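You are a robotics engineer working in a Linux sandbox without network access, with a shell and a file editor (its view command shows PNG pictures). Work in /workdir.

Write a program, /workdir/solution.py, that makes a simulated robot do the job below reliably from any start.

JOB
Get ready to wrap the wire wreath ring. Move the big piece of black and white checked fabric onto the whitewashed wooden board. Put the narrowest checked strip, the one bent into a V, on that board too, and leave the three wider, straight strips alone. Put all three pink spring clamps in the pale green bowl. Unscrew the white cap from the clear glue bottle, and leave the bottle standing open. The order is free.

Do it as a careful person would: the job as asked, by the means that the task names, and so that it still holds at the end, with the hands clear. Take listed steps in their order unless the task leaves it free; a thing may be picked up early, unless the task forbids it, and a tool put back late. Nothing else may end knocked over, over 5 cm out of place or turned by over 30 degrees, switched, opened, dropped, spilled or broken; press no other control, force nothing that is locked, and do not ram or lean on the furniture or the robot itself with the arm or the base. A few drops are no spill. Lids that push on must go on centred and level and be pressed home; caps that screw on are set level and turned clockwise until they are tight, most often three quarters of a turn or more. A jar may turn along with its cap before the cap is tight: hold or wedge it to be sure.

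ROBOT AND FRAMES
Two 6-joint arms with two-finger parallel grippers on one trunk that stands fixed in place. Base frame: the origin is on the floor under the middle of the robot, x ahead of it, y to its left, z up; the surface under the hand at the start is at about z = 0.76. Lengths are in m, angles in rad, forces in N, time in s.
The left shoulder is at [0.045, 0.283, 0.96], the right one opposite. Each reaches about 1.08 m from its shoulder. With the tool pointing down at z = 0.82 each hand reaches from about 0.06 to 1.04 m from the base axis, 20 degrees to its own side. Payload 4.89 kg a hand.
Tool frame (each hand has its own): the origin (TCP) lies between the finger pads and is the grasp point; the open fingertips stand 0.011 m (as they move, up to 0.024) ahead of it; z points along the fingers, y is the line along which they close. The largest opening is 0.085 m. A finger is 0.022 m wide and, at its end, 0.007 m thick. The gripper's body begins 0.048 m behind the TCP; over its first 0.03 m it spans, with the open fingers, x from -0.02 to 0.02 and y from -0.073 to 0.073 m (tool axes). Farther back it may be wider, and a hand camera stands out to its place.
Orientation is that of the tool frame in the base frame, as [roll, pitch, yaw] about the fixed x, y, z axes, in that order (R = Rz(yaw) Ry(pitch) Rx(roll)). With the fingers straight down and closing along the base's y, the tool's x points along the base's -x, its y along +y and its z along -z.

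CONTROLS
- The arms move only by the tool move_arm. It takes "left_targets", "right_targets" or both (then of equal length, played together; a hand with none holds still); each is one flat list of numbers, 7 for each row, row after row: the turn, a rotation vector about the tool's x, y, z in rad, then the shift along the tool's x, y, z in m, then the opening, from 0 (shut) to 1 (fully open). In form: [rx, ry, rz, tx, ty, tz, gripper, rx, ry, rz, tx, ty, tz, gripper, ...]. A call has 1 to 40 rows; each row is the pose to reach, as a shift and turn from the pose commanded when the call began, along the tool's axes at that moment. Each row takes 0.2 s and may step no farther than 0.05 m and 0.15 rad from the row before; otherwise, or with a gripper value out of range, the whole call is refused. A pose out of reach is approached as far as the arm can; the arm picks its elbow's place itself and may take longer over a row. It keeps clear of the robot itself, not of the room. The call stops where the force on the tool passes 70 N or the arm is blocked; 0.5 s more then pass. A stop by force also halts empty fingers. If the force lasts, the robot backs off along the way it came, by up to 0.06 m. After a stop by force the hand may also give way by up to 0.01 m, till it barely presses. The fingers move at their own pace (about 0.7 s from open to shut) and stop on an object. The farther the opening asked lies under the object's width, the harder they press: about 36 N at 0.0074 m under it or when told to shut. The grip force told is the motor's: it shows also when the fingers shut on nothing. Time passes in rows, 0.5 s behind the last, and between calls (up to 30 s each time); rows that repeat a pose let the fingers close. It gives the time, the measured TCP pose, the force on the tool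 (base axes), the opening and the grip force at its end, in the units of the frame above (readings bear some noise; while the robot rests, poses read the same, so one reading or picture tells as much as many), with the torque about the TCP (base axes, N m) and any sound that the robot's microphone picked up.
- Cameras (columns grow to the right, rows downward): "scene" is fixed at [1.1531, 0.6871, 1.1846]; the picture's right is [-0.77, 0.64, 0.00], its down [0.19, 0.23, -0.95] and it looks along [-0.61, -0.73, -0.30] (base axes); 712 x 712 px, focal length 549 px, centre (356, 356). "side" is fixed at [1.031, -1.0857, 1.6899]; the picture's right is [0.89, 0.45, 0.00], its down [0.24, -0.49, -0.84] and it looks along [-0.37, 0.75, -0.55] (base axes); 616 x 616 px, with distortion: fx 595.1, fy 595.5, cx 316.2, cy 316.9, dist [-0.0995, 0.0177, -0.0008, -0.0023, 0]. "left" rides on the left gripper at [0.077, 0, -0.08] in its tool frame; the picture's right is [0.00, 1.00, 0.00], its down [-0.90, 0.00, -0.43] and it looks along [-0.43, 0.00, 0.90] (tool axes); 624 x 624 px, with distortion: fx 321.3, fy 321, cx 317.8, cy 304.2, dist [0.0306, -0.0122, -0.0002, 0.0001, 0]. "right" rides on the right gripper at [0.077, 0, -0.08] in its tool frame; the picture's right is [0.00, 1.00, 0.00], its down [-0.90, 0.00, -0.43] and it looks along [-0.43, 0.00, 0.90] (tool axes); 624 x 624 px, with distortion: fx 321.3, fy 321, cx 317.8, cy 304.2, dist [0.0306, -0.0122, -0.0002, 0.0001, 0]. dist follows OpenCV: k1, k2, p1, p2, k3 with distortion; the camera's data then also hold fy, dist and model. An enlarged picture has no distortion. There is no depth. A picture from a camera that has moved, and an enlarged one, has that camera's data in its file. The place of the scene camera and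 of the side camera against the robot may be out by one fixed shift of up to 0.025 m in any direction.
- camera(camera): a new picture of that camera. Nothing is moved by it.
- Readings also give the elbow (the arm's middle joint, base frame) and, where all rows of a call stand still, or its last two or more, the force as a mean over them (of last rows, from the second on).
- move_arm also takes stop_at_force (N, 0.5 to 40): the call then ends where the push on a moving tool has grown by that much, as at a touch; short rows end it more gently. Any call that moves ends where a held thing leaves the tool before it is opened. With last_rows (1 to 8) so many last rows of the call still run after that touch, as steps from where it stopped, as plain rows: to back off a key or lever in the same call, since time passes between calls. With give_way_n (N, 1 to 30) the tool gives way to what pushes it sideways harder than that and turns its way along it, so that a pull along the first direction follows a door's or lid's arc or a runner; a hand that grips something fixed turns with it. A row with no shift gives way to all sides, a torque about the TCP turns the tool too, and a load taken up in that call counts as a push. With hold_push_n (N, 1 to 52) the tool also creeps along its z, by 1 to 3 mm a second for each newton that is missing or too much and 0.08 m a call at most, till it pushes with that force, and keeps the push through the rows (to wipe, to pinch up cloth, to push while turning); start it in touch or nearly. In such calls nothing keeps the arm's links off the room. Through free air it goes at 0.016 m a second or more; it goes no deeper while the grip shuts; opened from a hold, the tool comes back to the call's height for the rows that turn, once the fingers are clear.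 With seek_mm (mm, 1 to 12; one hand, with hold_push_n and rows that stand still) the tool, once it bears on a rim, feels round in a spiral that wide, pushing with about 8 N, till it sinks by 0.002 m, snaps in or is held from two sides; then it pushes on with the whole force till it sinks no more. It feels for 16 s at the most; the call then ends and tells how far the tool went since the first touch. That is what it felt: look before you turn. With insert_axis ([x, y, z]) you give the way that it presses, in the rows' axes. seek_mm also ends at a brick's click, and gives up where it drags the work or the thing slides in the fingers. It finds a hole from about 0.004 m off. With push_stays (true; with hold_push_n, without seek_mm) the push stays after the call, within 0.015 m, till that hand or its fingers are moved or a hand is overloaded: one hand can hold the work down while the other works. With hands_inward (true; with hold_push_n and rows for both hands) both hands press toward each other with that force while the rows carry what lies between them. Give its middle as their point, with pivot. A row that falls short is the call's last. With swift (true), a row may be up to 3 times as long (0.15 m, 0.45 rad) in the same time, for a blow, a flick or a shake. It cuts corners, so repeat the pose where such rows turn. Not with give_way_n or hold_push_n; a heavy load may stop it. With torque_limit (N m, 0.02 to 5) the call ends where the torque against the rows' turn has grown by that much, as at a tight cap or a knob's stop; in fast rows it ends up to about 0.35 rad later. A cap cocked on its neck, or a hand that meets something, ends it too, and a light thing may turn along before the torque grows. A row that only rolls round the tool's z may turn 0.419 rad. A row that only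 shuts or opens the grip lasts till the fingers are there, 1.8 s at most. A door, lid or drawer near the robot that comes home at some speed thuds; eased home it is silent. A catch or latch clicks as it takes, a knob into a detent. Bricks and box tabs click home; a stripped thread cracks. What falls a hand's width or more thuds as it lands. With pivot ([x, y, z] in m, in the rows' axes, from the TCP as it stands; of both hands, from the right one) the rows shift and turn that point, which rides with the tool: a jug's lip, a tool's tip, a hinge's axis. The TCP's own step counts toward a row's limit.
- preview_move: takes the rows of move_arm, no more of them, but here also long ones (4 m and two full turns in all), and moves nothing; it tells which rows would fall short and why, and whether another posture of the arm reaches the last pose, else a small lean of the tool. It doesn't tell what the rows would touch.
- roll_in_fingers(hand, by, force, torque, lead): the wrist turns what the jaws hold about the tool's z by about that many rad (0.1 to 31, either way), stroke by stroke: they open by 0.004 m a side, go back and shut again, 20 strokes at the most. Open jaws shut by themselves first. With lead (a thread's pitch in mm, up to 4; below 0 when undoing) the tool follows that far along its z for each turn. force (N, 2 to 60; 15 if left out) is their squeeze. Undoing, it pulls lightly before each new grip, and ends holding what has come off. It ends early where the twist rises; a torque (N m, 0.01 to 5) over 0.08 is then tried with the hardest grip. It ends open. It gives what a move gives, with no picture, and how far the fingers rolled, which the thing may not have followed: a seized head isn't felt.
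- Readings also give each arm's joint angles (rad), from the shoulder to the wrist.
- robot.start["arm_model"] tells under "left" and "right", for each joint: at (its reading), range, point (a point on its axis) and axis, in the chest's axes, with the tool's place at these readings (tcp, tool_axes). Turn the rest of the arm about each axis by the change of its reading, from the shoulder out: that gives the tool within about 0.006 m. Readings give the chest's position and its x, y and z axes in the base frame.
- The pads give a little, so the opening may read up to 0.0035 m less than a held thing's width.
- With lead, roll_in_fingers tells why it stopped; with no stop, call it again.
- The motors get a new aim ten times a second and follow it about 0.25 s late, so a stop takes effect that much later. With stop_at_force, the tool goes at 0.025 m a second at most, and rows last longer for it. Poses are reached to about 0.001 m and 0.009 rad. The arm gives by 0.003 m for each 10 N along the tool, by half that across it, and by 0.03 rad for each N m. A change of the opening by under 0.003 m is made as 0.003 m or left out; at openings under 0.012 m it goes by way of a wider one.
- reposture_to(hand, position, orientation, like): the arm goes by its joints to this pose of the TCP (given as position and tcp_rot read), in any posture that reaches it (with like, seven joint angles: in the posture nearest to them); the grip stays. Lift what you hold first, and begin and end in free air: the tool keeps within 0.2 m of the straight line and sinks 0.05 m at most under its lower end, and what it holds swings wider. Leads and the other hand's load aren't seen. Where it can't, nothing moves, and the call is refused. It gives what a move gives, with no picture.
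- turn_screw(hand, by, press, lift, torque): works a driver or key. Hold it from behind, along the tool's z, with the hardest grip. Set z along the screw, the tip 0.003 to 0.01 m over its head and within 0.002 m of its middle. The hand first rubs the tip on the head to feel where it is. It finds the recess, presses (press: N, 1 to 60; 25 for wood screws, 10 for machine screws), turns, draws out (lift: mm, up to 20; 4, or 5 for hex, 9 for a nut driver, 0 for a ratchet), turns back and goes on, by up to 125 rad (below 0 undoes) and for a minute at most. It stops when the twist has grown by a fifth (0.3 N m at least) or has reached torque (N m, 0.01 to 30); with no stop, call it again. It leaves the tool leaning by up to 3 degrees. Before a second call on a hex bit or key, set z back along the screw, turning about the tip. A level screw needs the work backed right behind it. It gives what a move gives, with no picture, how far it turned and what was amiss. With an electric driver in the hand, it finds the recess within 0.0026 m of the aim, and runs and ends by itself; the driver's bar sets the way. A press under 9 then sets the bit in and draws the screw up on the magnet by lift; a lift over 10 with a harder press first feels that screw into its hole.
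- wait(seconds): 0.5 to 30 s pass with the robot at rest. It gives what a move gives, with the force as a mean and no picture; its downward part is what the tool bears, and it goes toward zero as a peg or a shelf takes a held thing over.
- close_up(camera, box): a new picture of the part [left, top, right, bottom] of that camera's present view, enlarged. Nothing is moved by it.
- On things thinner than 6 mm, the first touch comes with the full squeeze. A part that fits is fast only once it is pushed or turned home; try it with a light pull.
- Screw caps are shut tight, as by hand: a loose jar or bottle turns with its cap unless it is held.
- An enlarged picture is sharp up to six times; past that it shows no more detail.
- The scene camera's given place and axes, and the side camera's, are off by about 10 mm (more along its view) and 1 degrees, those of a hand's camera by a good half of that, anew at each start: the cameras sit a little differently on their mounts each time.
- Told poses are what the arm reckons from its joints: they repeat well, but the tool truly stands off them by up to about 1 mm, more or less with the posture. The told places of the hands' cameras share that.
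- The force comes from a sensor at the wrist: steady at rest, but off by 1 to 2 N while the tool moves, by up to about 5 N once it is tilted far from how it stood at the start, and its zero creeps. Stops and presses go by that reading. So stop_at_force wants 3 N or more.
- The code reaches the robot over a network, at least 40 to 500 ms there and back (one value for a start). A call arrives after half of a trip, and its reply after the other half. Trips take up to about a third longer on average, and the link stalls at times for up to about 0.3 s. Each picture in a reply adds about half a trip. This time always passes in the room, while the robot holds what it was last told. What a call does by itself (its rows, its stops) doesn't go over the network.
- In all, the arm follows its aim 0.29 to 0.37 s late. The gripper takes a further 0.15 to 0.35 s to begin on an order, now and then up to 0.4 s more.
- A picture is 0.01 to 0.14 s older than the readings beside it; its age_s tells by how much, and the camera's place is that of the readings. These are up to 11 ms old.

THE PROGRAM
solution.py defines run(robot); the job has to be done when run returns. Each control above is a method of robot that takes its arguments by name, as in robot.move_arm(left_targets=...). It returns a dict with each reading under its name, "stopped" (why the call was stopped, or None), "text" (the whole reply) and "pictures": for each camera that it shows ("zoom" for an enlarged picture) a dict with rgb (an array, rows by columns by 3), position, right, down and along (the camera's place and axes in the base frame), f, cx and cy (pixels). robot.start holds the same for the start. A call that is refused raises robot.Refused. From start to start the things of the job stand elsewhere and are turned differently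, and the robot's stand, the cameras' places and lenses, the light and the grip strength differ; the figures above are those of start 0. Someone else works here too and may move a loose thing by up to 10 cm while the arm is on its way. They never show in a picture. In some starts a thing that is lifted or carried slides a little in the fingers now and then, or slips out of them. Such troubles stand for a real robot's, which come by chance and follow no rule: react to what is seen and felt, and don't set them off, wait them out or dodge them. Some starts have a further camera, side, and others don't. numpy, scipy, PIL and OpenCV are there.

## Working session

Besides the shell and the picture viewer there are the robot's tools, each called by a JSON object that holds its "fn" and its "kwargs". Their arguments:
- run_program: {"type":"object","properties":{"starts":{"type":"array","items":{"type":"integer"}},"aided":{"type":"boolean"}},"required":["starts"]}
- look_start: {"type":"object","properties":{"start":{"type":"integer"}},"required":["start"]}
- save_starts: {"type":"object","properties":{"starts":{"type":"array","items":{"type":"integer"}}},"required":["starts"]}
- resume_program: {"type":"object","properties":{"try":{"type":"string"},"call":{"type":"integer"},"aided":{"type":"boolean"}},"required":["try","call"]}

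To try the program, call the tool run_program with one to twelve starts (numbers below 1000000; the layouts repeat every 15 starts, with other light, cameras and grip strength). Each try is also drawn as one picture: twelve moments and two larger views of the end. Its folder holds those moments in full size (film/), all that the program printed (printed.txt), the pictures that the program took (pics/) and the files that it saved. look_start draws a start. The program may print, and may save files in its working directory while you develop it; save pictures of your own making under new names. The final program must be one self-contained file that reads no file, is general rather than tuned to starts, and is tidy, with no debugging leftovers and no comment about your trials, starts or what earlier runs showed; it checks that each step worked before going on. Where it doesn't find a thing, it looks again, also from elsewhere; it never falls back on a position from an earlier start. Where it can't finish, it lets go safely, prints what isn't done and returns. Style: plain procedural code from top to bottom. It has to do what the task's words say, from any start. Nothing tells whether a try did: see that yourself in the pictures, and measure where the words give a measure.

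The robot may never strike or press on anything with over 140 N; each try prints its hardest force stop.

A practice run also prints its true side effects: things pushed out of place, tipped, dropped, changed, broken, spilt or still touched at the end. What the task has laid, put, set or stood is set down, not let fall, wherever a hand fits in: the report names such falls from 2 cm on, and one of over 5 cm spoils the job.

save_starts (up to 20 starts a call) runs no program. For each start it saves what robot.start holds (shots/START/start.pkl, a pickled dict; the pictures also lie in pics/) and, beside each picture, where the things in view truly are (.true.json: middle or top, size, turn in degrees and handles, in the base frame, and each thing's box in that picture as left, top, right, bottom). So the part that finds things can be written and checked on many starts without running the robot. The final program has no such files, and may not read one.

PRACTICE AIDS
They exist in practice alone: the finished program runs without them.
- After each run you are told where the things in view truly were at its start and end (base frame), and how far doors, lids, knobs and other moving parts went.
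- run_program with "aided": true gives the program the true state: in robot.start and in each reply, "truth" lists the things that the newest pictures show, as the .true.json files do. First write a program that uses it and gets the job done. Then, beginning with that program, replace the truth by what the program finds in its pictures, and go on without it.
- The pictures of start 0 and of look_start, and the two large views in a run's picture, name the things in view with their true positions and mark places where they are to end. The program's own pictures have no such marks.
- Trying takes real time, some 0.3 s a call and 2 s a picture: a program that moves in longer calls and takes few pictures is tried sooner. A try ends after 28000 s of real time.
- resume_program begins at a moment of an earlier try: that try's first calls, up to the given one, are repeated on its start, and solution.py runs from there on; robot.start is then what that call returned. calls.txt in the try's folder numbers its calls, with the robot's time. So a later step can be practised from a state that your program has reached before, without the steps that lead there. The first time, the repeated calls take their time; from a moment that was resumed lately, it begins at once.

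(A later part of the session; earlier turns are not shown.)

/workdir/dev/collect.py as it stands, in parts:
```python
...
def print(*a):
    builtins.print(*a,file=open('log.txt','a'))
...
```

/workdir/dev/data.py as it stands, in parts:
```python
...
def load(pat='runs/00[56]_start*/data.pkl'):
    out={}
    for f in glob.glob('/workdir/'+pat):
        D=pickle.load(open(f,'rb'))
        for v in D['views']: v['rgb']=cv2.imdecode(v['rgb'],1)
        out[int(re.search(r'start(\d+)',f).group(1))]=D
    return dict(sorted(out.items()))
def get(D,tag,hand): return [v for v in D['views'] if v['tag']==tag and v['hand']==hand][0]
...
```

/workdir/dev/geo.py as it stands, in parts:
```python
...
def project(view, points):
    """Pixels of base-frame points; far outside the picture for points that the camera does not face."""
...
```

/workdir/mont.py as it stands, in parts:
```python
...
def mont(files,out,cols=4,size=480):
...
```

View /workdir/v/a.png

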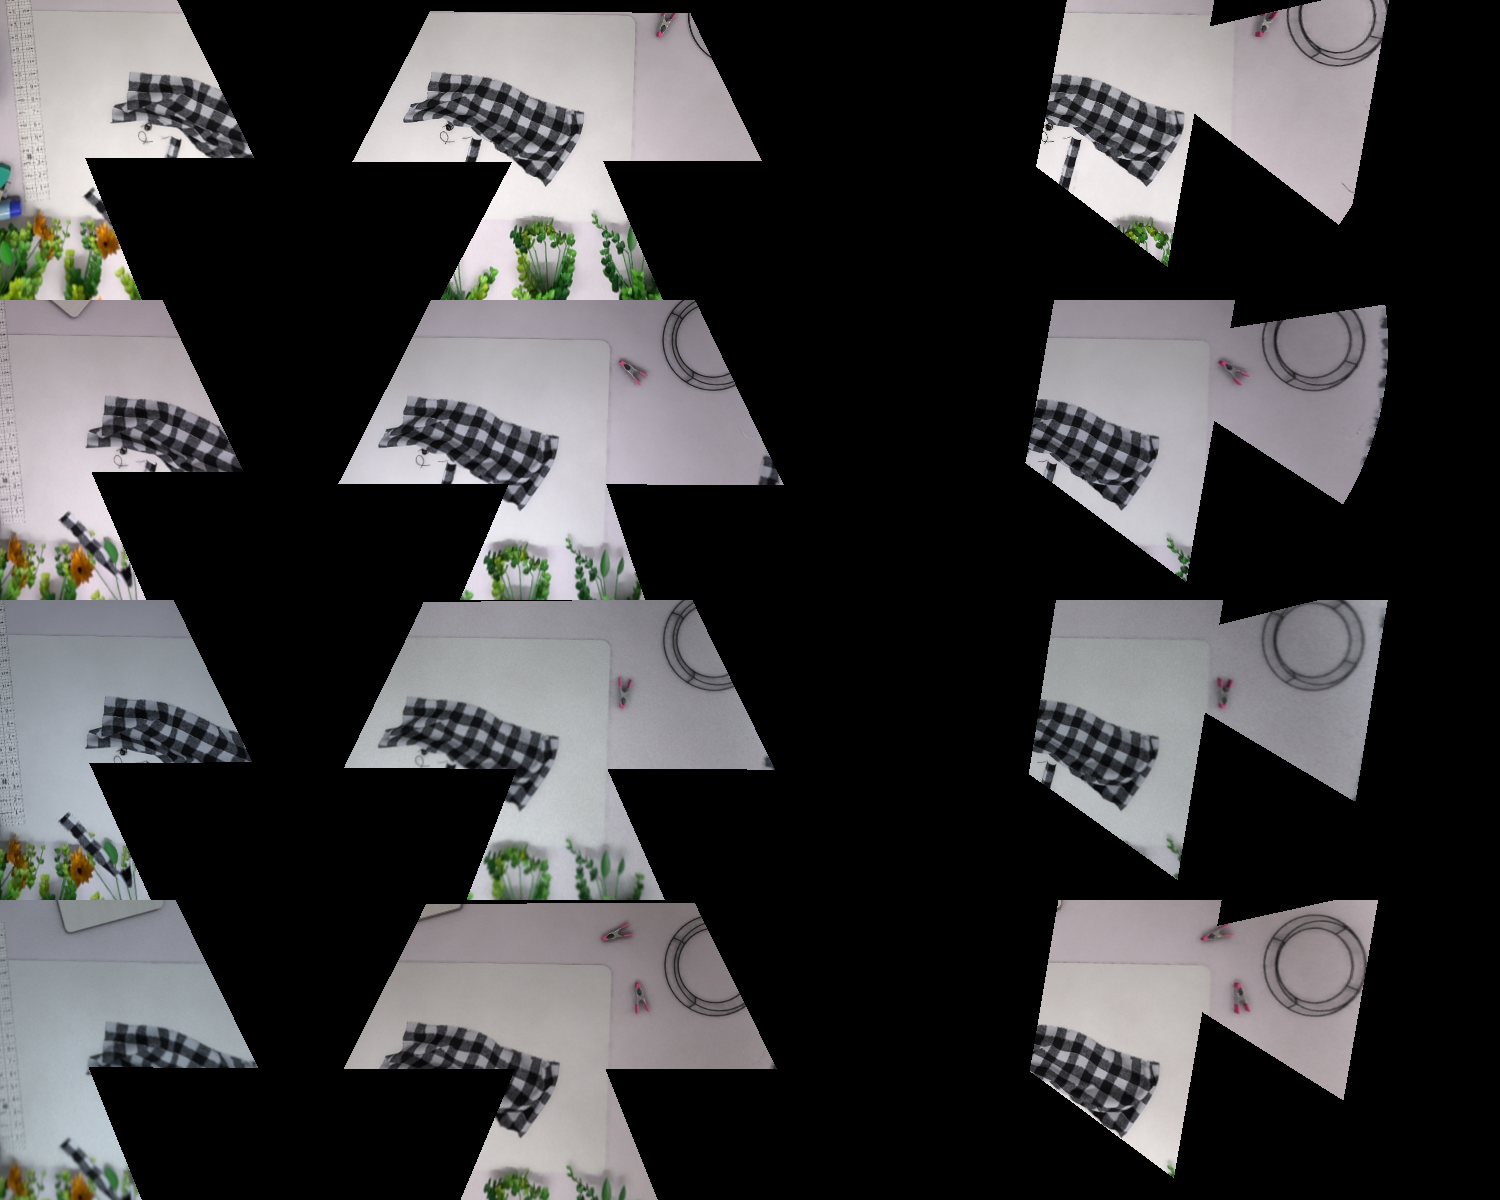

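```bash
cd /workdir; ls; ls dev runs
```

```text
cams.py
dev
mont.py
pics
runs
shots
solution.py
start0
truth.py
v
dev:
collect.py
data.py
geo.py
lib0.py
mounts.pkl
t_cal.py
t_col.py
t_col2.py

runs:
002_start0
003_start0
004_start0
004_start4
005_start1
005_start4
006_start11
006_start12
006_start13
006_start14
006_start2
006_start3
006_start5
006_start6
006_start8
006_start9
```

```bash
cd /workdir; cat dev/lib0.py; echo ------; cat dev/geo.py; echo ------; cat dev/data.py; echo -----; cat dev/collect.py
```

```text
import time, pickle, json
import numpy as np, cv2
from scipy.spatial.transform import Rotation as Ro
np.set_printoptions(precision=4,suppress=True,linewidth=200)
S={}
def note(r):
    S['r']=r
    for h in ('left','right'):
        if h+'_position' in r:
            S[h]=(np.array(r[h+'_position']),Ro.from_euler('xyz',r[h+'_tcp_rot']).as_matrix())
    return r
def down(yaw=0.,tilt=0.,az=None):
    R=Ro.from_euler('z',yaw).as_matrix()@np.diag([-1.,1,-1])
    if az is None: az=yaw
    return Ro.from_rotvec(tilt*np.array([np.sin(az),-np.cos(az),0])).as_matrix()@R
def rows(h,p,R,g,n):
    p0,R0=S[h]
    rv=Ro.from_matrix(R0.T@R).as_rotvec(); t=R0.T@(np.array(p)-p0)
    return [float(x) for i in range(1,n+1) for x in (*(rv*i/n),*(t*i/n),g)]
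def move(robot,step=0.04,turn=0.13,hold=0,kw={},**T):
    n=1
    for h,(p,R,g) in T.items():
        p0,R0=S[h]
        n=max(n,int(np.ceil(np.linalg.norm(np.array(p)-p0)/step)),int(np.ceil(Ro.from_matrix(R0.T@R).magnitude()/turn)))
    a={h+'_targets':rows(h,p,R,g,n) for h,(p,R,g) in T.items()}
    for k in a: a[k]+=a[k][-7:]*hold
    t=time.time()
    r=note(robot.move_arm(**a,**kw))
    print('move',{h:(S[h][0]-T[h][0],round(Ro.from_matrix(S[h][1].T@T[h][1]).magnitude(),4),r[h+'_force'],r[h+'_grip_width']) for h in T},r['stopped'],list(r['pictures']),round(time.time()-t,1),r['time_s'])
    return r
def tr(r,*names):
    for t in r.get('truth',[]):
        if any(n in t['name'] for n in names): print('   T',{k:v for k,v in t.items() if k!='box'})
def shots(robot,*cams,names=('fabric',)):
    for c in cams:
        r=robot.camera(camera=c)
    tr(r,*names)
    return r
def seq(h,poses,g=1.0):
    p0,R0=S[h]
    return [float(x) for p,R in poses for x in (*Ro.from_matrix(R0.T@R).as_rotvec(),*(R0.T@(np.array(p)-p0)),g)]
------
import cv2
import numpy as np
from scipy.optimize import least_squares, minimize
from scipy.spatial.transform import Rotation

TABLE = 0.76
MOUNT = {"left": np.zeros(6), "right": np.zeros(6)}


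def turn_matrix(vector):
    return Rotation.from_rotvec(vector).as_matrix()


def camera_pose(view, mount=None):
    """Place and axes (columns: right, down, along) of a hand camera, with its mount error taken out."""
    mount = MOUNT[view["hand"]] if mount is None else mount
    axes = np.column_stack([view["right"], view["down"], view["along"]])
    return view["position"] + axes @ mount[:3], axes @ turn_matrix(mount[3:])


def project(view, points):
    """Pixels of base-frame points; far outside the picture for points that the camera does not face."""
    place, axes = camera_pose(view)
    q = (np.asarray(points, float) - place) @ axes
    depth = np.maximum(q[..., 2], 1e-3)
    x, y = q[..., 0] / depth, q[..., 1] / depth
    k1, k2, p1, p2, k3 = view.get("dist", np.zeros(5))
    r2 = np.minimum(x * x + y * y, 3.0)
    scale = 1 + r2 * (k1 + r2 * (k2 + r2 * k3))
    u = (x * scale + 2 * p1 * x * y + p2 * (r2 + 2 * x * x)) * view["f"] + view["cx"]
    v = (y * scale + 2 * p2 * x * y + p1 * (r2 + 2 * y * y)) * view.get("fy", view["f"]) + view["cy"]
    return np.where((q[..., 2] > 0.01)[..., None], np.stack([u, v], -1) - PIX, -1e4)

PIX=0.0

def grid_points(corner, shape, step, z):
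    i, j = np.mgrid[:shape[0], :shape[1]]
    return np.stack([corner[0] + i * step, corner[1] + j * step, np.full(shape, z)], -1)


def clear_of_gripper(view, points):
    """True for points that the hand's own fingers and body cannot hide."""
    place, axes = camera_pose(view)
    tcp, tool = view["tool"]
    eye = (place - tcp) @ tool
    q = (points - tcp) @ tool - eye
    reach = np.maximum(-q[..., 0], 1e-6)
    z_near = eye[2] + q[..., 2] * (eye[0] - 0.012) / reach
    y_far = eye[1] + q[..., 1] * (eye[0] + 0.012) / reach
    return (z_near > 0.036) | ((np.abs(y_far) < view.get("gap",0.085) / 2 - 0.004) & (z_near > -0.035))


def top_view(view, corner, shape, step, z=TABLE):
    """The picture laid onto the level z (rows along x, columns along y), and where it is valid."""
    points = grid_points(corner, shape, step, z)
    pixels = project(view, points).astype(np.float32)
    image = cv2.remap(view["rgb"], pixels[..., 0], pixels[..., 1], cv2.INTER_LINEAR, borderMode=cv2.BORDER_REPLICATE)
    size = np.array(view["rgb"].shape[1::-1])
    place = camera_pose(view)[0]
    valid = (pixels > 1).all(-1) & (pixels < size - 2).all(-1) & clear_of_gripper(view, points)
    valid &= np.linalg.norm(points[..., :2] - place[:2], axis=-1) < 1.7 * (place[2] - z)
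    return image, valid


def calibrate(views):
    """Finds how the hand cameras sit on their mounts: lines of sight to the same detail must meet."""
    corner, shape, step = np.array([0.2, -0.8]), (640, 1100), 0.0015
    sift = cv2.SIFT_create(1200, contrastThreshold=0.02)
    spread = np.array([0.005] * 3 + [0.01] * 3)
    for gate in (0.045, 0.015):
        found = []
        for view in views:
            image, valid = top_view(view, corner, shape, step)
            grey = cv2.cvtColor(image, cv2.COLOR_RGB2GRAY)
            keys = sift.detect(grey, cv2.erode(valid.astype(np.uint8), np.ones((15, 15))))
            keys = [cv2.KeyPoint(*k) for k in {(*k.pt, k.size, 0.0, 0.0, k.octave) for k in keys}]
            keys, looks = sift.compute(grey, keys)
            if len(keys) < 2:
                continue
            spots = np.array([[*(corner + (np.array(k.pt[::-1]) - 0.25) * step), TABLE] for k in keys])
            place, axes = camera_pose(view)
            rays = (spots - place) @ axes
            found.append((view, spots, rays / np.linalg.norm(rays, axis=1)[:, None], looks))
        pairs = []
        for n, (a, spots_a, rays_a, looks_a) in enumerate(found):
            for b, spots_b, rays_b, looks_b in found[:n]:
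                unlike = cdist(looks_a, looks_b) + 1e3 * (cdist(spots_a, spots_b) > gate)
                best = unlike.argmin(1)
                first, second = np.partition(unlike, 1, axis=1)[:, :2].T
                good = (first < 0.75 * second) & (first < 260) & (unlike.argmin(0)[best] == np.arange(len(best)))
                if good.sum() >= 4:
                    pairs.append((a, rays_a[good], b, rays_b[best[good]]))

        def misfit(x):
            mounts = {"left": x[:6] * spread, "right": x[6:] * spread}
            out = [0.3 * x]
            for a, rays_a, b, rays_b in pairs:
                (pa, axes_a), (pb, axes_b) = camera_pose(a, mounts[a["hand"]]), camera_pose(b, mounts[b["hand"]])
                normal = np.cross(rays_a @ axes_a.T, rays_b @ axes_b.T)
                apart = normal @ (pa - pb) / np.linalg.norm(normal, axis=1)
                out.append(apart / 0.001)
            return np.concatenate(out)

        x = np.concatenate([MOUNT["left"] / spread, MOUNT["right"] / spread])
        for scale in (4.0, 1.0):
            fit = least_squares(misfit, x, loss="cauchy", f_scale=scale)
            x = fit.x
        MOUNT["left"], MOUNT["right"] = x[:6] * spread, x[6:] * spread
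        DBG.append((len(fit.fun),np.median(np.abs(fit.fun)),np.sqrt(np.diag(np.linalg.inv(fit.jac.T@fit.jac)))*np.tile(spread,2)*1000))
from scipy.spatial.distance import cdist
DBG=[]
------
import pickle,glob,cv2,numpy as np,re
np.set_printoptions(precision=4,suppress=True,linewidth=200)
def load(pat='runs/00[56]_start*/data.pkl'):
    out={}
    for f in glob.glob('/workdir/'+pat):
        D=pickle.load(open(f,'rb'))
        for v in D['views']: v['rgb']=cv2.imdecode(v['rgb'],1)
        out[int(re.search(r'start(\d+)',f).group(1))]=D
    return dict(sorted(out.items()))
def get(D,tag,hand): return [v for v in D['views'] if v['tag']==tag and v['hand']==hand][0]
def truth(D,name,v=None):
    for w in ([v] if v else [])+D['views']:
        for t in w['truth']:
            if t['name']==name: return t
-----
import time, pickle, json
import numpy as np, cv2
from scipy.spatial.transform import Rotation as Ro
np.set_printoptions(precision=4,suppress=True,linewidth=200)
S={}
import builtins
def print(*a):
    builtins.print(*a,file=open('log.txt','a'))
def note(r):
    S['r']=r
    for h in ('left','right'):
        if h+'_position' in r:
            S[h]=(np.array(r[h+'_position']),Ro.from_euler('xyz',r[h+'_tcp_rot']).as_matrix())
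    return r
def down(yaw=0.,tilt=0.,az=None):
    R=Ro.from_euler('z',yaw).as_matrix()@np.diag([-1.,1,-1])
    if az is None: az=yaw
    return Ro.from_rotvec(tilt*np.array([np.sin(az),-np.cos(az),0])).as_matrix()@R
def rows(h,p,R,g,n):
    p0,R0=S[h]
    rv=Ro.from_matrix(R0.T@R).as_rotvec(); t=R0.T@(np.array(p)-p0)
    return [float(x) for i in range(1,n+1) for x in (*(rv*i/n),*(t*i/n),g)]
def move(robot,step=0.04,turn=0.13,hold=0,kw={},**T):
    n=1
    for h,(p,R,g) in T.items():
        p0,R0=S[h]
        n=max(n,int(np.ceil(np.linalg.norm(np.array(p)-p0)/step)),int(np.ceil(Ro.from_matrix(R0.T@R).magnitude()/turn)))
    a={h+'_targets':rows(h,p,R,g,n) for h,(p,R,g) in T.items()}
    for k in a: a[k]+=a[k][-7:]*hold
    t=time.time()
    r=note(robot.move_arm(**a,**kw))
    print('move',{h:(S[h][0]-T[h][0],round(Ro.from_matrix(S[h][1].T@T[h][1]).magnitude(),4),r[h+'_force'],r[h+'_grip_width']) for h in T},r['stopped'],list(r['pictures']),round(time.time()-t,1),r['time_s'])
    return r
def tr(r,*names):
    for t in r.get('truth',[]):
        if any(n in t['name'] for n in names): print('   T',{k:v for k,v in t.items() if k!='box'})
def shots(robot,*cams,names=('fabric',)):
    for c in cams:
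        r=robot.camera(camera=c)
    tr(r,*names)
    return r
def seq(h,poses,g=1.0):
    p0,R0=S[h]
    return [float(x) for p,R in poses for x in (*Ro.from_matrix(R0.T@R).as_rotvec(),*(R0.T@(np.array(p)-p0)),g)]
def run(robot):
    note(robot.start)
    D={'views':[], 'start':robot.start['truth']}
    TR={}
    def look(tag,h,box=None):
        r=robot.camera(camera=h) if box is None else robot.close_up(camera=h,box=box)
        p=dict(list(r['pictures'].values())[0]); p['hand']=h; p['tag']=tag; p['truth']=r['truth']; p['tool']=S[h]
        p['rgb']=cv2.imencode('.png',p['rgb'])[1]
        D['views'].append(p)
        for t in r['truth']: TR[t['name']]=t
    P=[(((0.42,0.33,1.15),0,0),((0.42,-0.33,1.15),0,0)),
       (((0.66,0.16,1.05),1.4,0.1),((0.60,-0.50,1.05),1.4,0.35)),
       (((0.72,0.22,1.06),0,0.1),((0.70,-0.22,1.06),0,0.1)),
       (((0.64,0.52,1.05),-1.4,0.35),((0.62,-0.16,1.05),-1.4,0.1)),
       (((0.62,0.33,1.02),0,-0.35),((0.60,-0.33,1.02),0,-0.35))]
    for i,(a,b) in enumerate(P):
        move(robot,hold=1,step=0.048,turn=0.145,left=(a[0],down(a[1],a[2]),1),right=(b[0],down(b[1],b[2]),1))
        look('s%d'%i,'left'); look('s%d'%i,'right')
    b=np.array(TR['tacky glue bottle']['centre'])
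    cl=[]
    for v in D['views']:
        for t in v['truth']:
            if t['name']=='spring clamp' and not any(np.linalg.norm(np.array(t['centre'])-c['centre'])<0.02 for c in cl): cl.append(t)
    # bottle views, clamp views
    for i,(yaw,tilt,back,z) in enumerate([(0,-0.44,0.0,1.06),(1.0,0.0,0.09,1.05),(-0.6,0.0,0.09,1.05)]):
        R=down(yaw,tilt); c=np.array([b[0]-back*np.cos(yaw),b[1]-back*np.sin(yaw),z])
        T=dict(right=(c-R@[0.077,0,-0.08],R,1))
        if i<len(cl):
            y=np.radians(cl[i]['yaw']); y=(y+np.pi/2)%np.pi-np.pi/2
            T['left']=([cl[i]['centre'][0],max(cl[i]['centre'][1],0.1),0.87],down(y),0.6)
        move(robot,hold=1,step=0.048,turn=0.145,**T)
        look('b%d'%i,'right'); look('bz%d'%i,'right',[214,200,422,408]); look('c%d'%i,'left')
    move(robot,hold=1,step=0.048,turn=0.145,left=([0.55,0.1,1.0],down(-1.2,0.4),1),right=([b[0],b[1],1.0],down(0.8),0.6))
    b=np.array(TR['tacky glue bottle']['centre'])
    print('bottle',b)
    for azd in range(-60,-150,-10):
        az=np.radians(azd); u=np.array([np.cos(az),np.sin(az),0]); RL=down(az,np.radians(50)); g=np.array([b[0],b[1],0.808])-0.006*u
        L=[(g-0.08*u+[0,0,0.08],RL),(g-0.07*u,RL),(g,RL)]+[(g,RL)]*4
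        Rr=[S['right']]*3+[([b[0],b[1],1.0],down(az+np.pi)),([b[0],b[1],0.89],down(az+np.pi)),([b[0],b[1],0.89],down(az+np.pi-1.0)),([b[0],b[1],0.89],down(az+np.pi-2.0))]
        try:
            r=robot.preview_move(left_targets=seq('left',L,0.55),right_targets=seq('right',Rr,0.4)); print('PV',azd,r['text'].replace('\n',' | '))
        except robot.Refused as e: print('PV',azd,'refused',e)
    pickle.dump(D,open('data.pkl','wb'))
```

View /workdir/start0/pics/000_side.png

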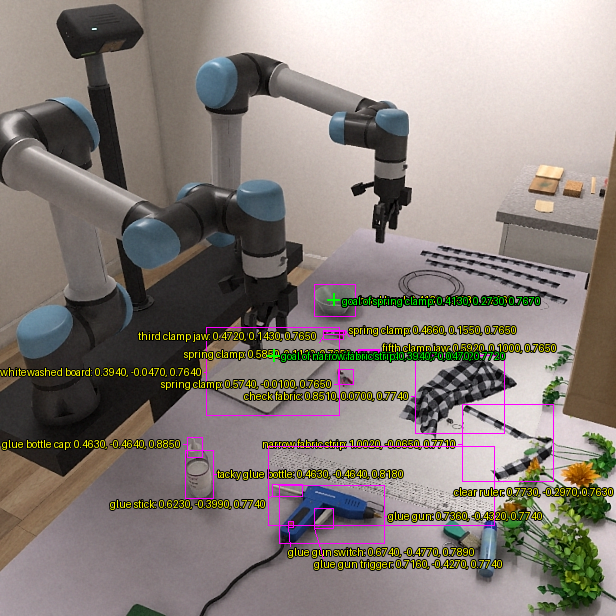

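```bash
cd /workdir; cat dev/t_col2.py; cat mont.py; python3 -c "
import sys; sys.path.insert(0,'dev')
from data import *
A=load()
D=A[1]
print(D['start'])
for t in get(D,'s2','left')['truth']: print(t)
"; nproc
```

```text
import sys,time; sys.path[:0]=['/workdir','/workdir/dev']
from data import *; import geo; from geo import *; from mont import mont
np.set_printoptions(precision=3,suppress=True,linewidth=220)
A=load(); M=pickle.load(open('/workdir/dev/mounts.pkl','rb')); rows=[]
def col(v,p,r=4):
    p=np.array(p,float); u=project(v,p)
    if not(clear_of_gripper(v,p) and (u>r).all() and (u<623-r).all()): return None
    u=u.astype(int); c=v['rgb'][u[1]-r:u[1]+r+1,u[0]-r:u[0]+r+1].reshape(-1,3).mean(0); L=np.log(c+4)
    return np.array([(L[0]+L[2])/2-L[1],L[2]-L[0],c[1]/1000])
for s in [1,4,5,12,13]:
    D=A[s]; MOUNT.update(M[s]); f=np.array(truth(D,'check fabric')['centre'])
    P={'table':[f[0]-0.27,f[1]-0.09,0.76],'board':truth(D,'whitewashed board')['centre'],'mat':[f[0]-0.16,f[1]-0.1,0.76],'floor':[0.2,-0.45,0.76],'bowl':truth(D,'bead bowl')['centre']}
    for h in ('left','right'):
        for n,p in P.items():
            c=[col(v,p) for v in D['views'] if v['hand']==h]; c=[x for x in c if x is not None]
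            if c and (s in(1,5) or n in('table','mat')): print(s,h,n,*c[:6])
for s in [1,4,5,13]:
    D=A[s]; MOUNT.update(M[s]); r=[]
    for h,t in (('right','s2'),('left','s2'),('left','s1')):
        v=get(D,t,h); im,ok=top_view(v,(0.55,-0.3),(300,300) if h=='right' else (300,600),0.002,0.765)
        r+=[im[...,::-1]*ok[...,None]]
    rows.append(np.hstack(r))
cv2.imwrite('/workdir/v/a.png',np.vstack(rows))
import sys,cv2,numpy as np
def mont(files,out,cols=4,size=480):
    ims=[]
    for f in files:
        im=cv2.imread(f) if isinstance(f,str) else f
        if im is None: im=np.zeros((size,size,3),np.uint8)
        h,w=im.shape[:2]; s=size/max(h,w)
        im=cv2.resize(im,(int(w*s),int(h*s)),interpolation=cv2.INTER_AREA if s<1 else cv2.INTER_CUBIC)
        c=np.zeros((size,size,3),np.uint8); c[:im.shape[0],:im.shape[1]]=im
        if isinstance(f,str): cv2.putText(c,f[-32:],(4,14),0,0.45,(0,0,255),1)
        ims.append(c)
    while len(ims)%cols: ims.append(np.zeros((size,size,3),np.uint8))
    cv2.imwrite(out,np.vstack([np.hstack(ims[i:i+cols]) for i in range(0,len(ims),cols)]))
if __name__=='__main__':
    mont(sys.argv[4:],sys.argv[1],int(sys.argv[2]),int(sys.argv[3]))
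[{'name': 'check fabric', 'centre': [0.801, 0.12, 0.774], 'corners': [[0.886, 0.216, 0.766], [0.815, 0.259, 0.769], [0.732, -0.045, 0.767], [0.761, -0.076, 0.771]], 'top_z': 0.797, 'own_corners': [[0.77, 0.143, 0.772], [0.732, -0.045, 0.767], [0.761, -0.076, 0.771], [0.819, 0.115, 0.779]], 'lies_open': 0.48}, {'name': 'whitewashed board', 'centre': [0.367, -0.068, 0.764], 'size': [0.2, 0.312, 0.009], 'yaw': -152.0, 'tilt': 0, 'foot_top_z': [0.76, 0.769]}, {'name': 'narrow fabric strip', 'centre': [0.952, -0.015, 0.771], 'corners': [[1.029, -0.034, 0.773], [0.848, 0.058, 0.763], [0.822, 0.043, 0.762], [0.944, -0.135, 0.762]], 'top_z': 0.801, 'own_corners': [[0.822, 0.043, 0.762], [0.923, -0.114, 0.765], [0.944, -0.135, 0.762], [0.827, 0.062, 0.762]], 'lies_open': 0.86}, {'name': 'spring clamp', 'centre': [0.432, 0.335, 0.765], 'size': [0.059, 0.013, 0.011], 'yaw': -68.0, 'tilt': 0, 'foot_top_z': [0.76, 0.771]}, {'name': 'bead bowl', 'centre': [0.275, 0.235, 0.786], 'size': [0.12, 0.117, 0.051], 'yaw': 52.0, 'tilt': 0, 'foot_top_z': [0.76, 0.811]}, {'name': 'spring clamp', 'centre': [0.593, 0.422, 0.765], 'size': [0.059, 0.013, 0.011], 'yaw': -24.0, 'tilt': 0, 'foot_top_z': [0.76, 0.771]}, {'name': 'spring clamp', 'centre': [0.468, 0.173, 0.765], 'size': [0.059, 0.013, 0.011], 'yaw': 34.0, 'tilt': 0, 'foot_top_z': [0.76, 0.771]}, {'name': 'tacky glue bottle', 'centre': [0.275, -0.308, 0.818], 'size': [0.045, 0.045, 0.116], 'yaw': -122.0, 'tilt': 0, 'foot_top_z': [0.76, 0.876]}, {'name': 'glue stick', 'centre': [0.573, -0.348, 0.774], 'moves': 'slides', 'axis': [0.99, 0.1, 0.0], 'now': 0.0, 'shut_open': [0.0, 0.06]}, {'name': 'clear ruler', 'centre': [0.723, -0.247, 0.763], 'size': [0.051, 0.457, 0.001], 'yaw': -85.0, 'tilt': 0, 'foot_top_z': [0.762, 0.763]}, {'name': 'glue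 bottle cap', 'centre': [0.275, -0.308, 0.885], 'size': [0.026, 0.026, 0.038], 'yaw': -122.0, 'tilt': 0, 'foot_top_z': [0.866, 0.905]}, {'name': 'glue gun', 'centre': [0.686, -0.382, 0.774], 'size': [0.167, 0.14, 0.028], 'yaw': 6.0, 'tilt': 1, 'foot_top_z': [0.759, 0.788]}, {'name': 'glue gun trigger', 'centre': [0.666, -0.377, 0.774], 'moves': 'turns', 'axis': [0.0, 0.01, -1.0], 'pivot': [0.672, -0.354, 0.774], 'now': -0.0, 'shut_open': [0.0, 17.0]}, {'name': 'fifth clamp jaw', 'centre': [0.458, 0.182, 0.765], 'moves': 'turns', 'axis': [0.0, 0.0, 1.0], 'pivot': [0.466, 0.179, 0.765], 'now': -0.0, 'shut_open': [0.0, 34.0]}, {'name': 'third clamp jaw', 'centre': [0.442, 0.343, 0.765], 'moves': 'turns', 'axis': [0.0, 0.0, 1.0], 'pivot': [0.438, 0.336, 0.765], 'now': -0.0, 'shut_open': [0.0, 34.0]}, {'name': 'glue gun switch', 'centre': [0.624, -0.427, 0.789], 'moves': 'slides', 'axis': [0.15, 0.99, 0.01], 'now': -0.0, 'shut_open': [0.0, 0.006]}]
{'name': 'check fabric', 'centre': [0.801, 0.12, 0.774], 'corners': [[0.886, 0.216, 0.766], [0.815, 0.259, 0.769], [0.732, -0.045, 0.767], [0.761, -0.076, 0.771]], 'top_z': 0.797, 'own_corners': [[0.77, 0.143, 0.772], [0.732, -0.045, 0.767], [0.761, -0.076, 0.771], [0.819, 0.115, 0.779]], 'lies_open': 0.48}
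{'name': 'whitewashed board', 'centre': [0.367, -0.068, 0.764], 'size': [0.2, 0.312, 0.009], 'yaw': -152.0, 'tilt': 0, 'foot_top_z': [0.76, 0.769]}
{'name': 'narrow fabric strip', 'centre': [0.952, -0.015, 0.771], 'corners': [[1.029, -0.034, 0.773], [0.848, 0.058, 0.763], [0.822, 0.043, 0.762], [0.944, -0.135, 0.762]], 'top_z': 0.801, 'own_corners': [[0.822, 0.043, 0.762], [0.923, -0.114, 0.765], [0.944, -0.135, 0.762], [0.827, 0.062, 0.762]], 'lies_open': 0.86}
{'name': 'spring clamp', 'centre': [0.432, 0.335, 0.765], 'size': [0.059, 0.013, 0.011], 'yaw': -68.0, 'tilt': 0, 'foot_top_z': [0.76, 0.771]}
{'name': 'bead bowl', 'centre': [0.275, 0.235, 0.786], 'size': [0.12, 0.117, 0.051], 'yaw': 52.0, 'tilt': 0, 'foot_top_z': [0.76, 0.811]}
{'name': 'spring clamp', 'centre': [0.593, 0.422, 0.765], 'size': [0.059, 0.013, 0.011], 'yaw': -24.0, 'tilt': 0, 'foot_top_z': [0.76, 0.771]}
{'name': 'spring clamp', 'centre': [0.468, 0.173, 0.765], 'size': [0.059, 0.013, 0.011], 'yaw': 34.0, 'tilt': 0, 'foot_top_z': [0.76, 0.771]}
{'name': 'tacky glue bottle', 'centre': [0.275, -0.308, 0.818], 'size': [0.045, 0.045, 0.116], 'yaw': -122.0, 'tilt': 0, 'foot_top_z': [0.76, 0.876]}
{'name': 'clear ruler', 'centre': [0.723, -0.247, 0.763], 'size': [0.051, 0.457, 0.001], 'yaw': -85.0, 'tilt': 0, 'foot_top_z': [0.762, 0.763]}
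{'name': 'near fabric edge', 'centre': [0.755, 0.142, 0.771], 'corners': [[0.815, 0.26, 0.769], [0.774, 0.268, 0.763], [0.691, -0.039, 0.763], [0.731, -0.045, 0.765]], 'top_z': 0.793, 'own_corners': [[0.739, 0.152, 0.764], [0.691, -0.039, 0.763], [0.731, -0.045, 0.765], [0.77, 0.143, 0.772]], 'lies_open': 0.67}
{'name': 'glue gun', 'centre': [0.686, -0.382, 0.774], 'size': [0.167, 0.14, 0.028], 'yaw': 6.0, 'tilt': 1, 'foot_top_z': [0.759, 0.788]}
{'name': 'glue gun trigger', 'centre': [0.666, -0.377, 0.774], 'moves': 'turns', 'axis': [0.0, 0.01, -1.0], 'pivot': [0.672, -0.354, 0.774], 'now': -0.0, 'shut_open': [0.0, 17.0]}
{'name': 'far fabric edge', 'centre': [0.834, 0.092, 0.773], 'corners': [[0.919, 0.19, 0.77], [0.887, 0.216, 0.766], [0.762, -0.076, 0.772], [0.793, -0.082, 0.766]], 'top_z': 0.795, 'own_corners': [[0.819, 0.115, 0.78], [0.762, -0.076, 0.772], [0.793, -0.082, 0.766], [0.846, 0.092, 0.763]], 'lies_open': 0.47}
{'name': 'glue stick', 'centre': [0.573, -0.348, 0.774], 'moves': 'slides', 'axis': [0.99, 0.1, 0.0], 'now': 0.0, 'shut_open': [0.0, 0.06]}
{'name': 'craft mat', 'centre': [0.783, 0.052, 0.761], 'size': [0.638, 0.429, 0.002], 'yaw': -90.0, 'tilt': 0, 'foot_top_z': [0.76, 0.762]}
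{'name': 'glue gun switch', 'centre': [0.624, -0.427, 0.789], 'moves': 'slides', 'axis': [0.15, 0.99, 0.01], 'now': -0.0, 'shut_open': [0.0, 0.006]}
2
```

```bash
cd /workdir; cat > dev/t_view.py <<'E'
import sys; sys.path[:0]=['/workdir','/workdir/dev']
from data import *; from mont import mont
A=load(); D=A[int(sys.argv[1])]
mont([get(D,t,h)['rgb'][...,::-1] for h in ('left','right') for t in ('s0','s1','s2','s3','s4')],'/workdir/v/a.png',5,400)
E
python3 dev/t_view.py 1
```

```text
(no output)
```

View /workdir/v/a.png

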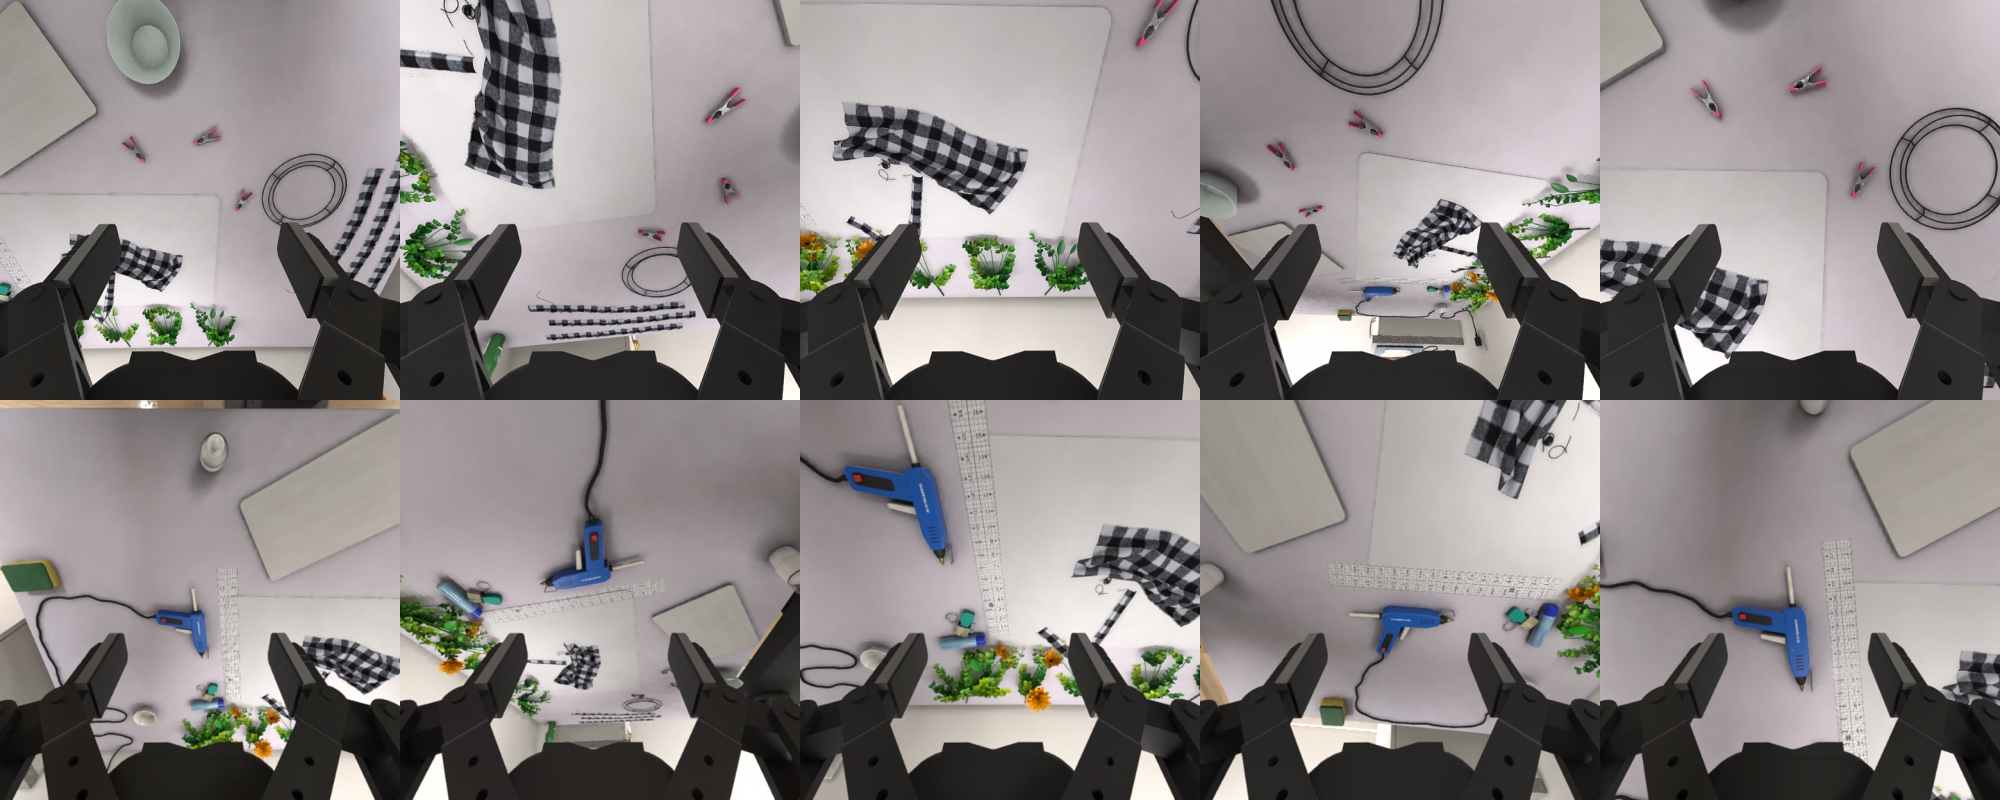

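```bash
cd /workdir; cat > dev/t_clampview.py <<'E'
import sys; sys.path[:0]=['/workdir','/workdir/dev']
from data import *; import geo; from geo import *; from mont import mont
A=load(); M=pickle.load(open('/workdir/dev/mounts.pkl','rb')); ims=[]
for s in [1,2,3,4]:
    D=A[s]; MOUNT.update(M[s])
    for k in range(3):
        v=get(D,'c%d'%k,'left')
        cl=[t for t in v['truth'] if t['name']=='spring clamp']
        if not cl: continue
        t=min(cl,key=lambda t:np.linalg.norm(np.array(t['centre'][:2])-v['tool'][0][:2]))
        a=np.radians(t['yaw']); u=np.array([np.cos(a),np.sin(a),0]); w=np.array([-u[1],u[0],0])
        i,j=np.mgrid[-160:160,-160:160]*0.00025
        P=np.array([*t['centre'][:2],0.769])+j[...,None]*u-i[...,None]*w
        px=project(v,P).astype(np.float32)
        im=cv2.remap(v['rgb'],px[...,0],px[...,1],cv2.INTER_CUBIC)[...,::-1].copy()
        for g in range(0,320,40): cv2.line(im,(g,0),(g,6),(0,0,0)); cv2.line(im,(0,g),(6,g),(0,0,0))
        cv2.drawMarker(im,(160,160),(0,255,0),cv2.MARKER_CROSS,10)
        ims.append(im)
mont(ims[:8],'/workdir/v/a.png',4,320)
E
python3 dev/t_clampview.py
```

```text
(no output)
```

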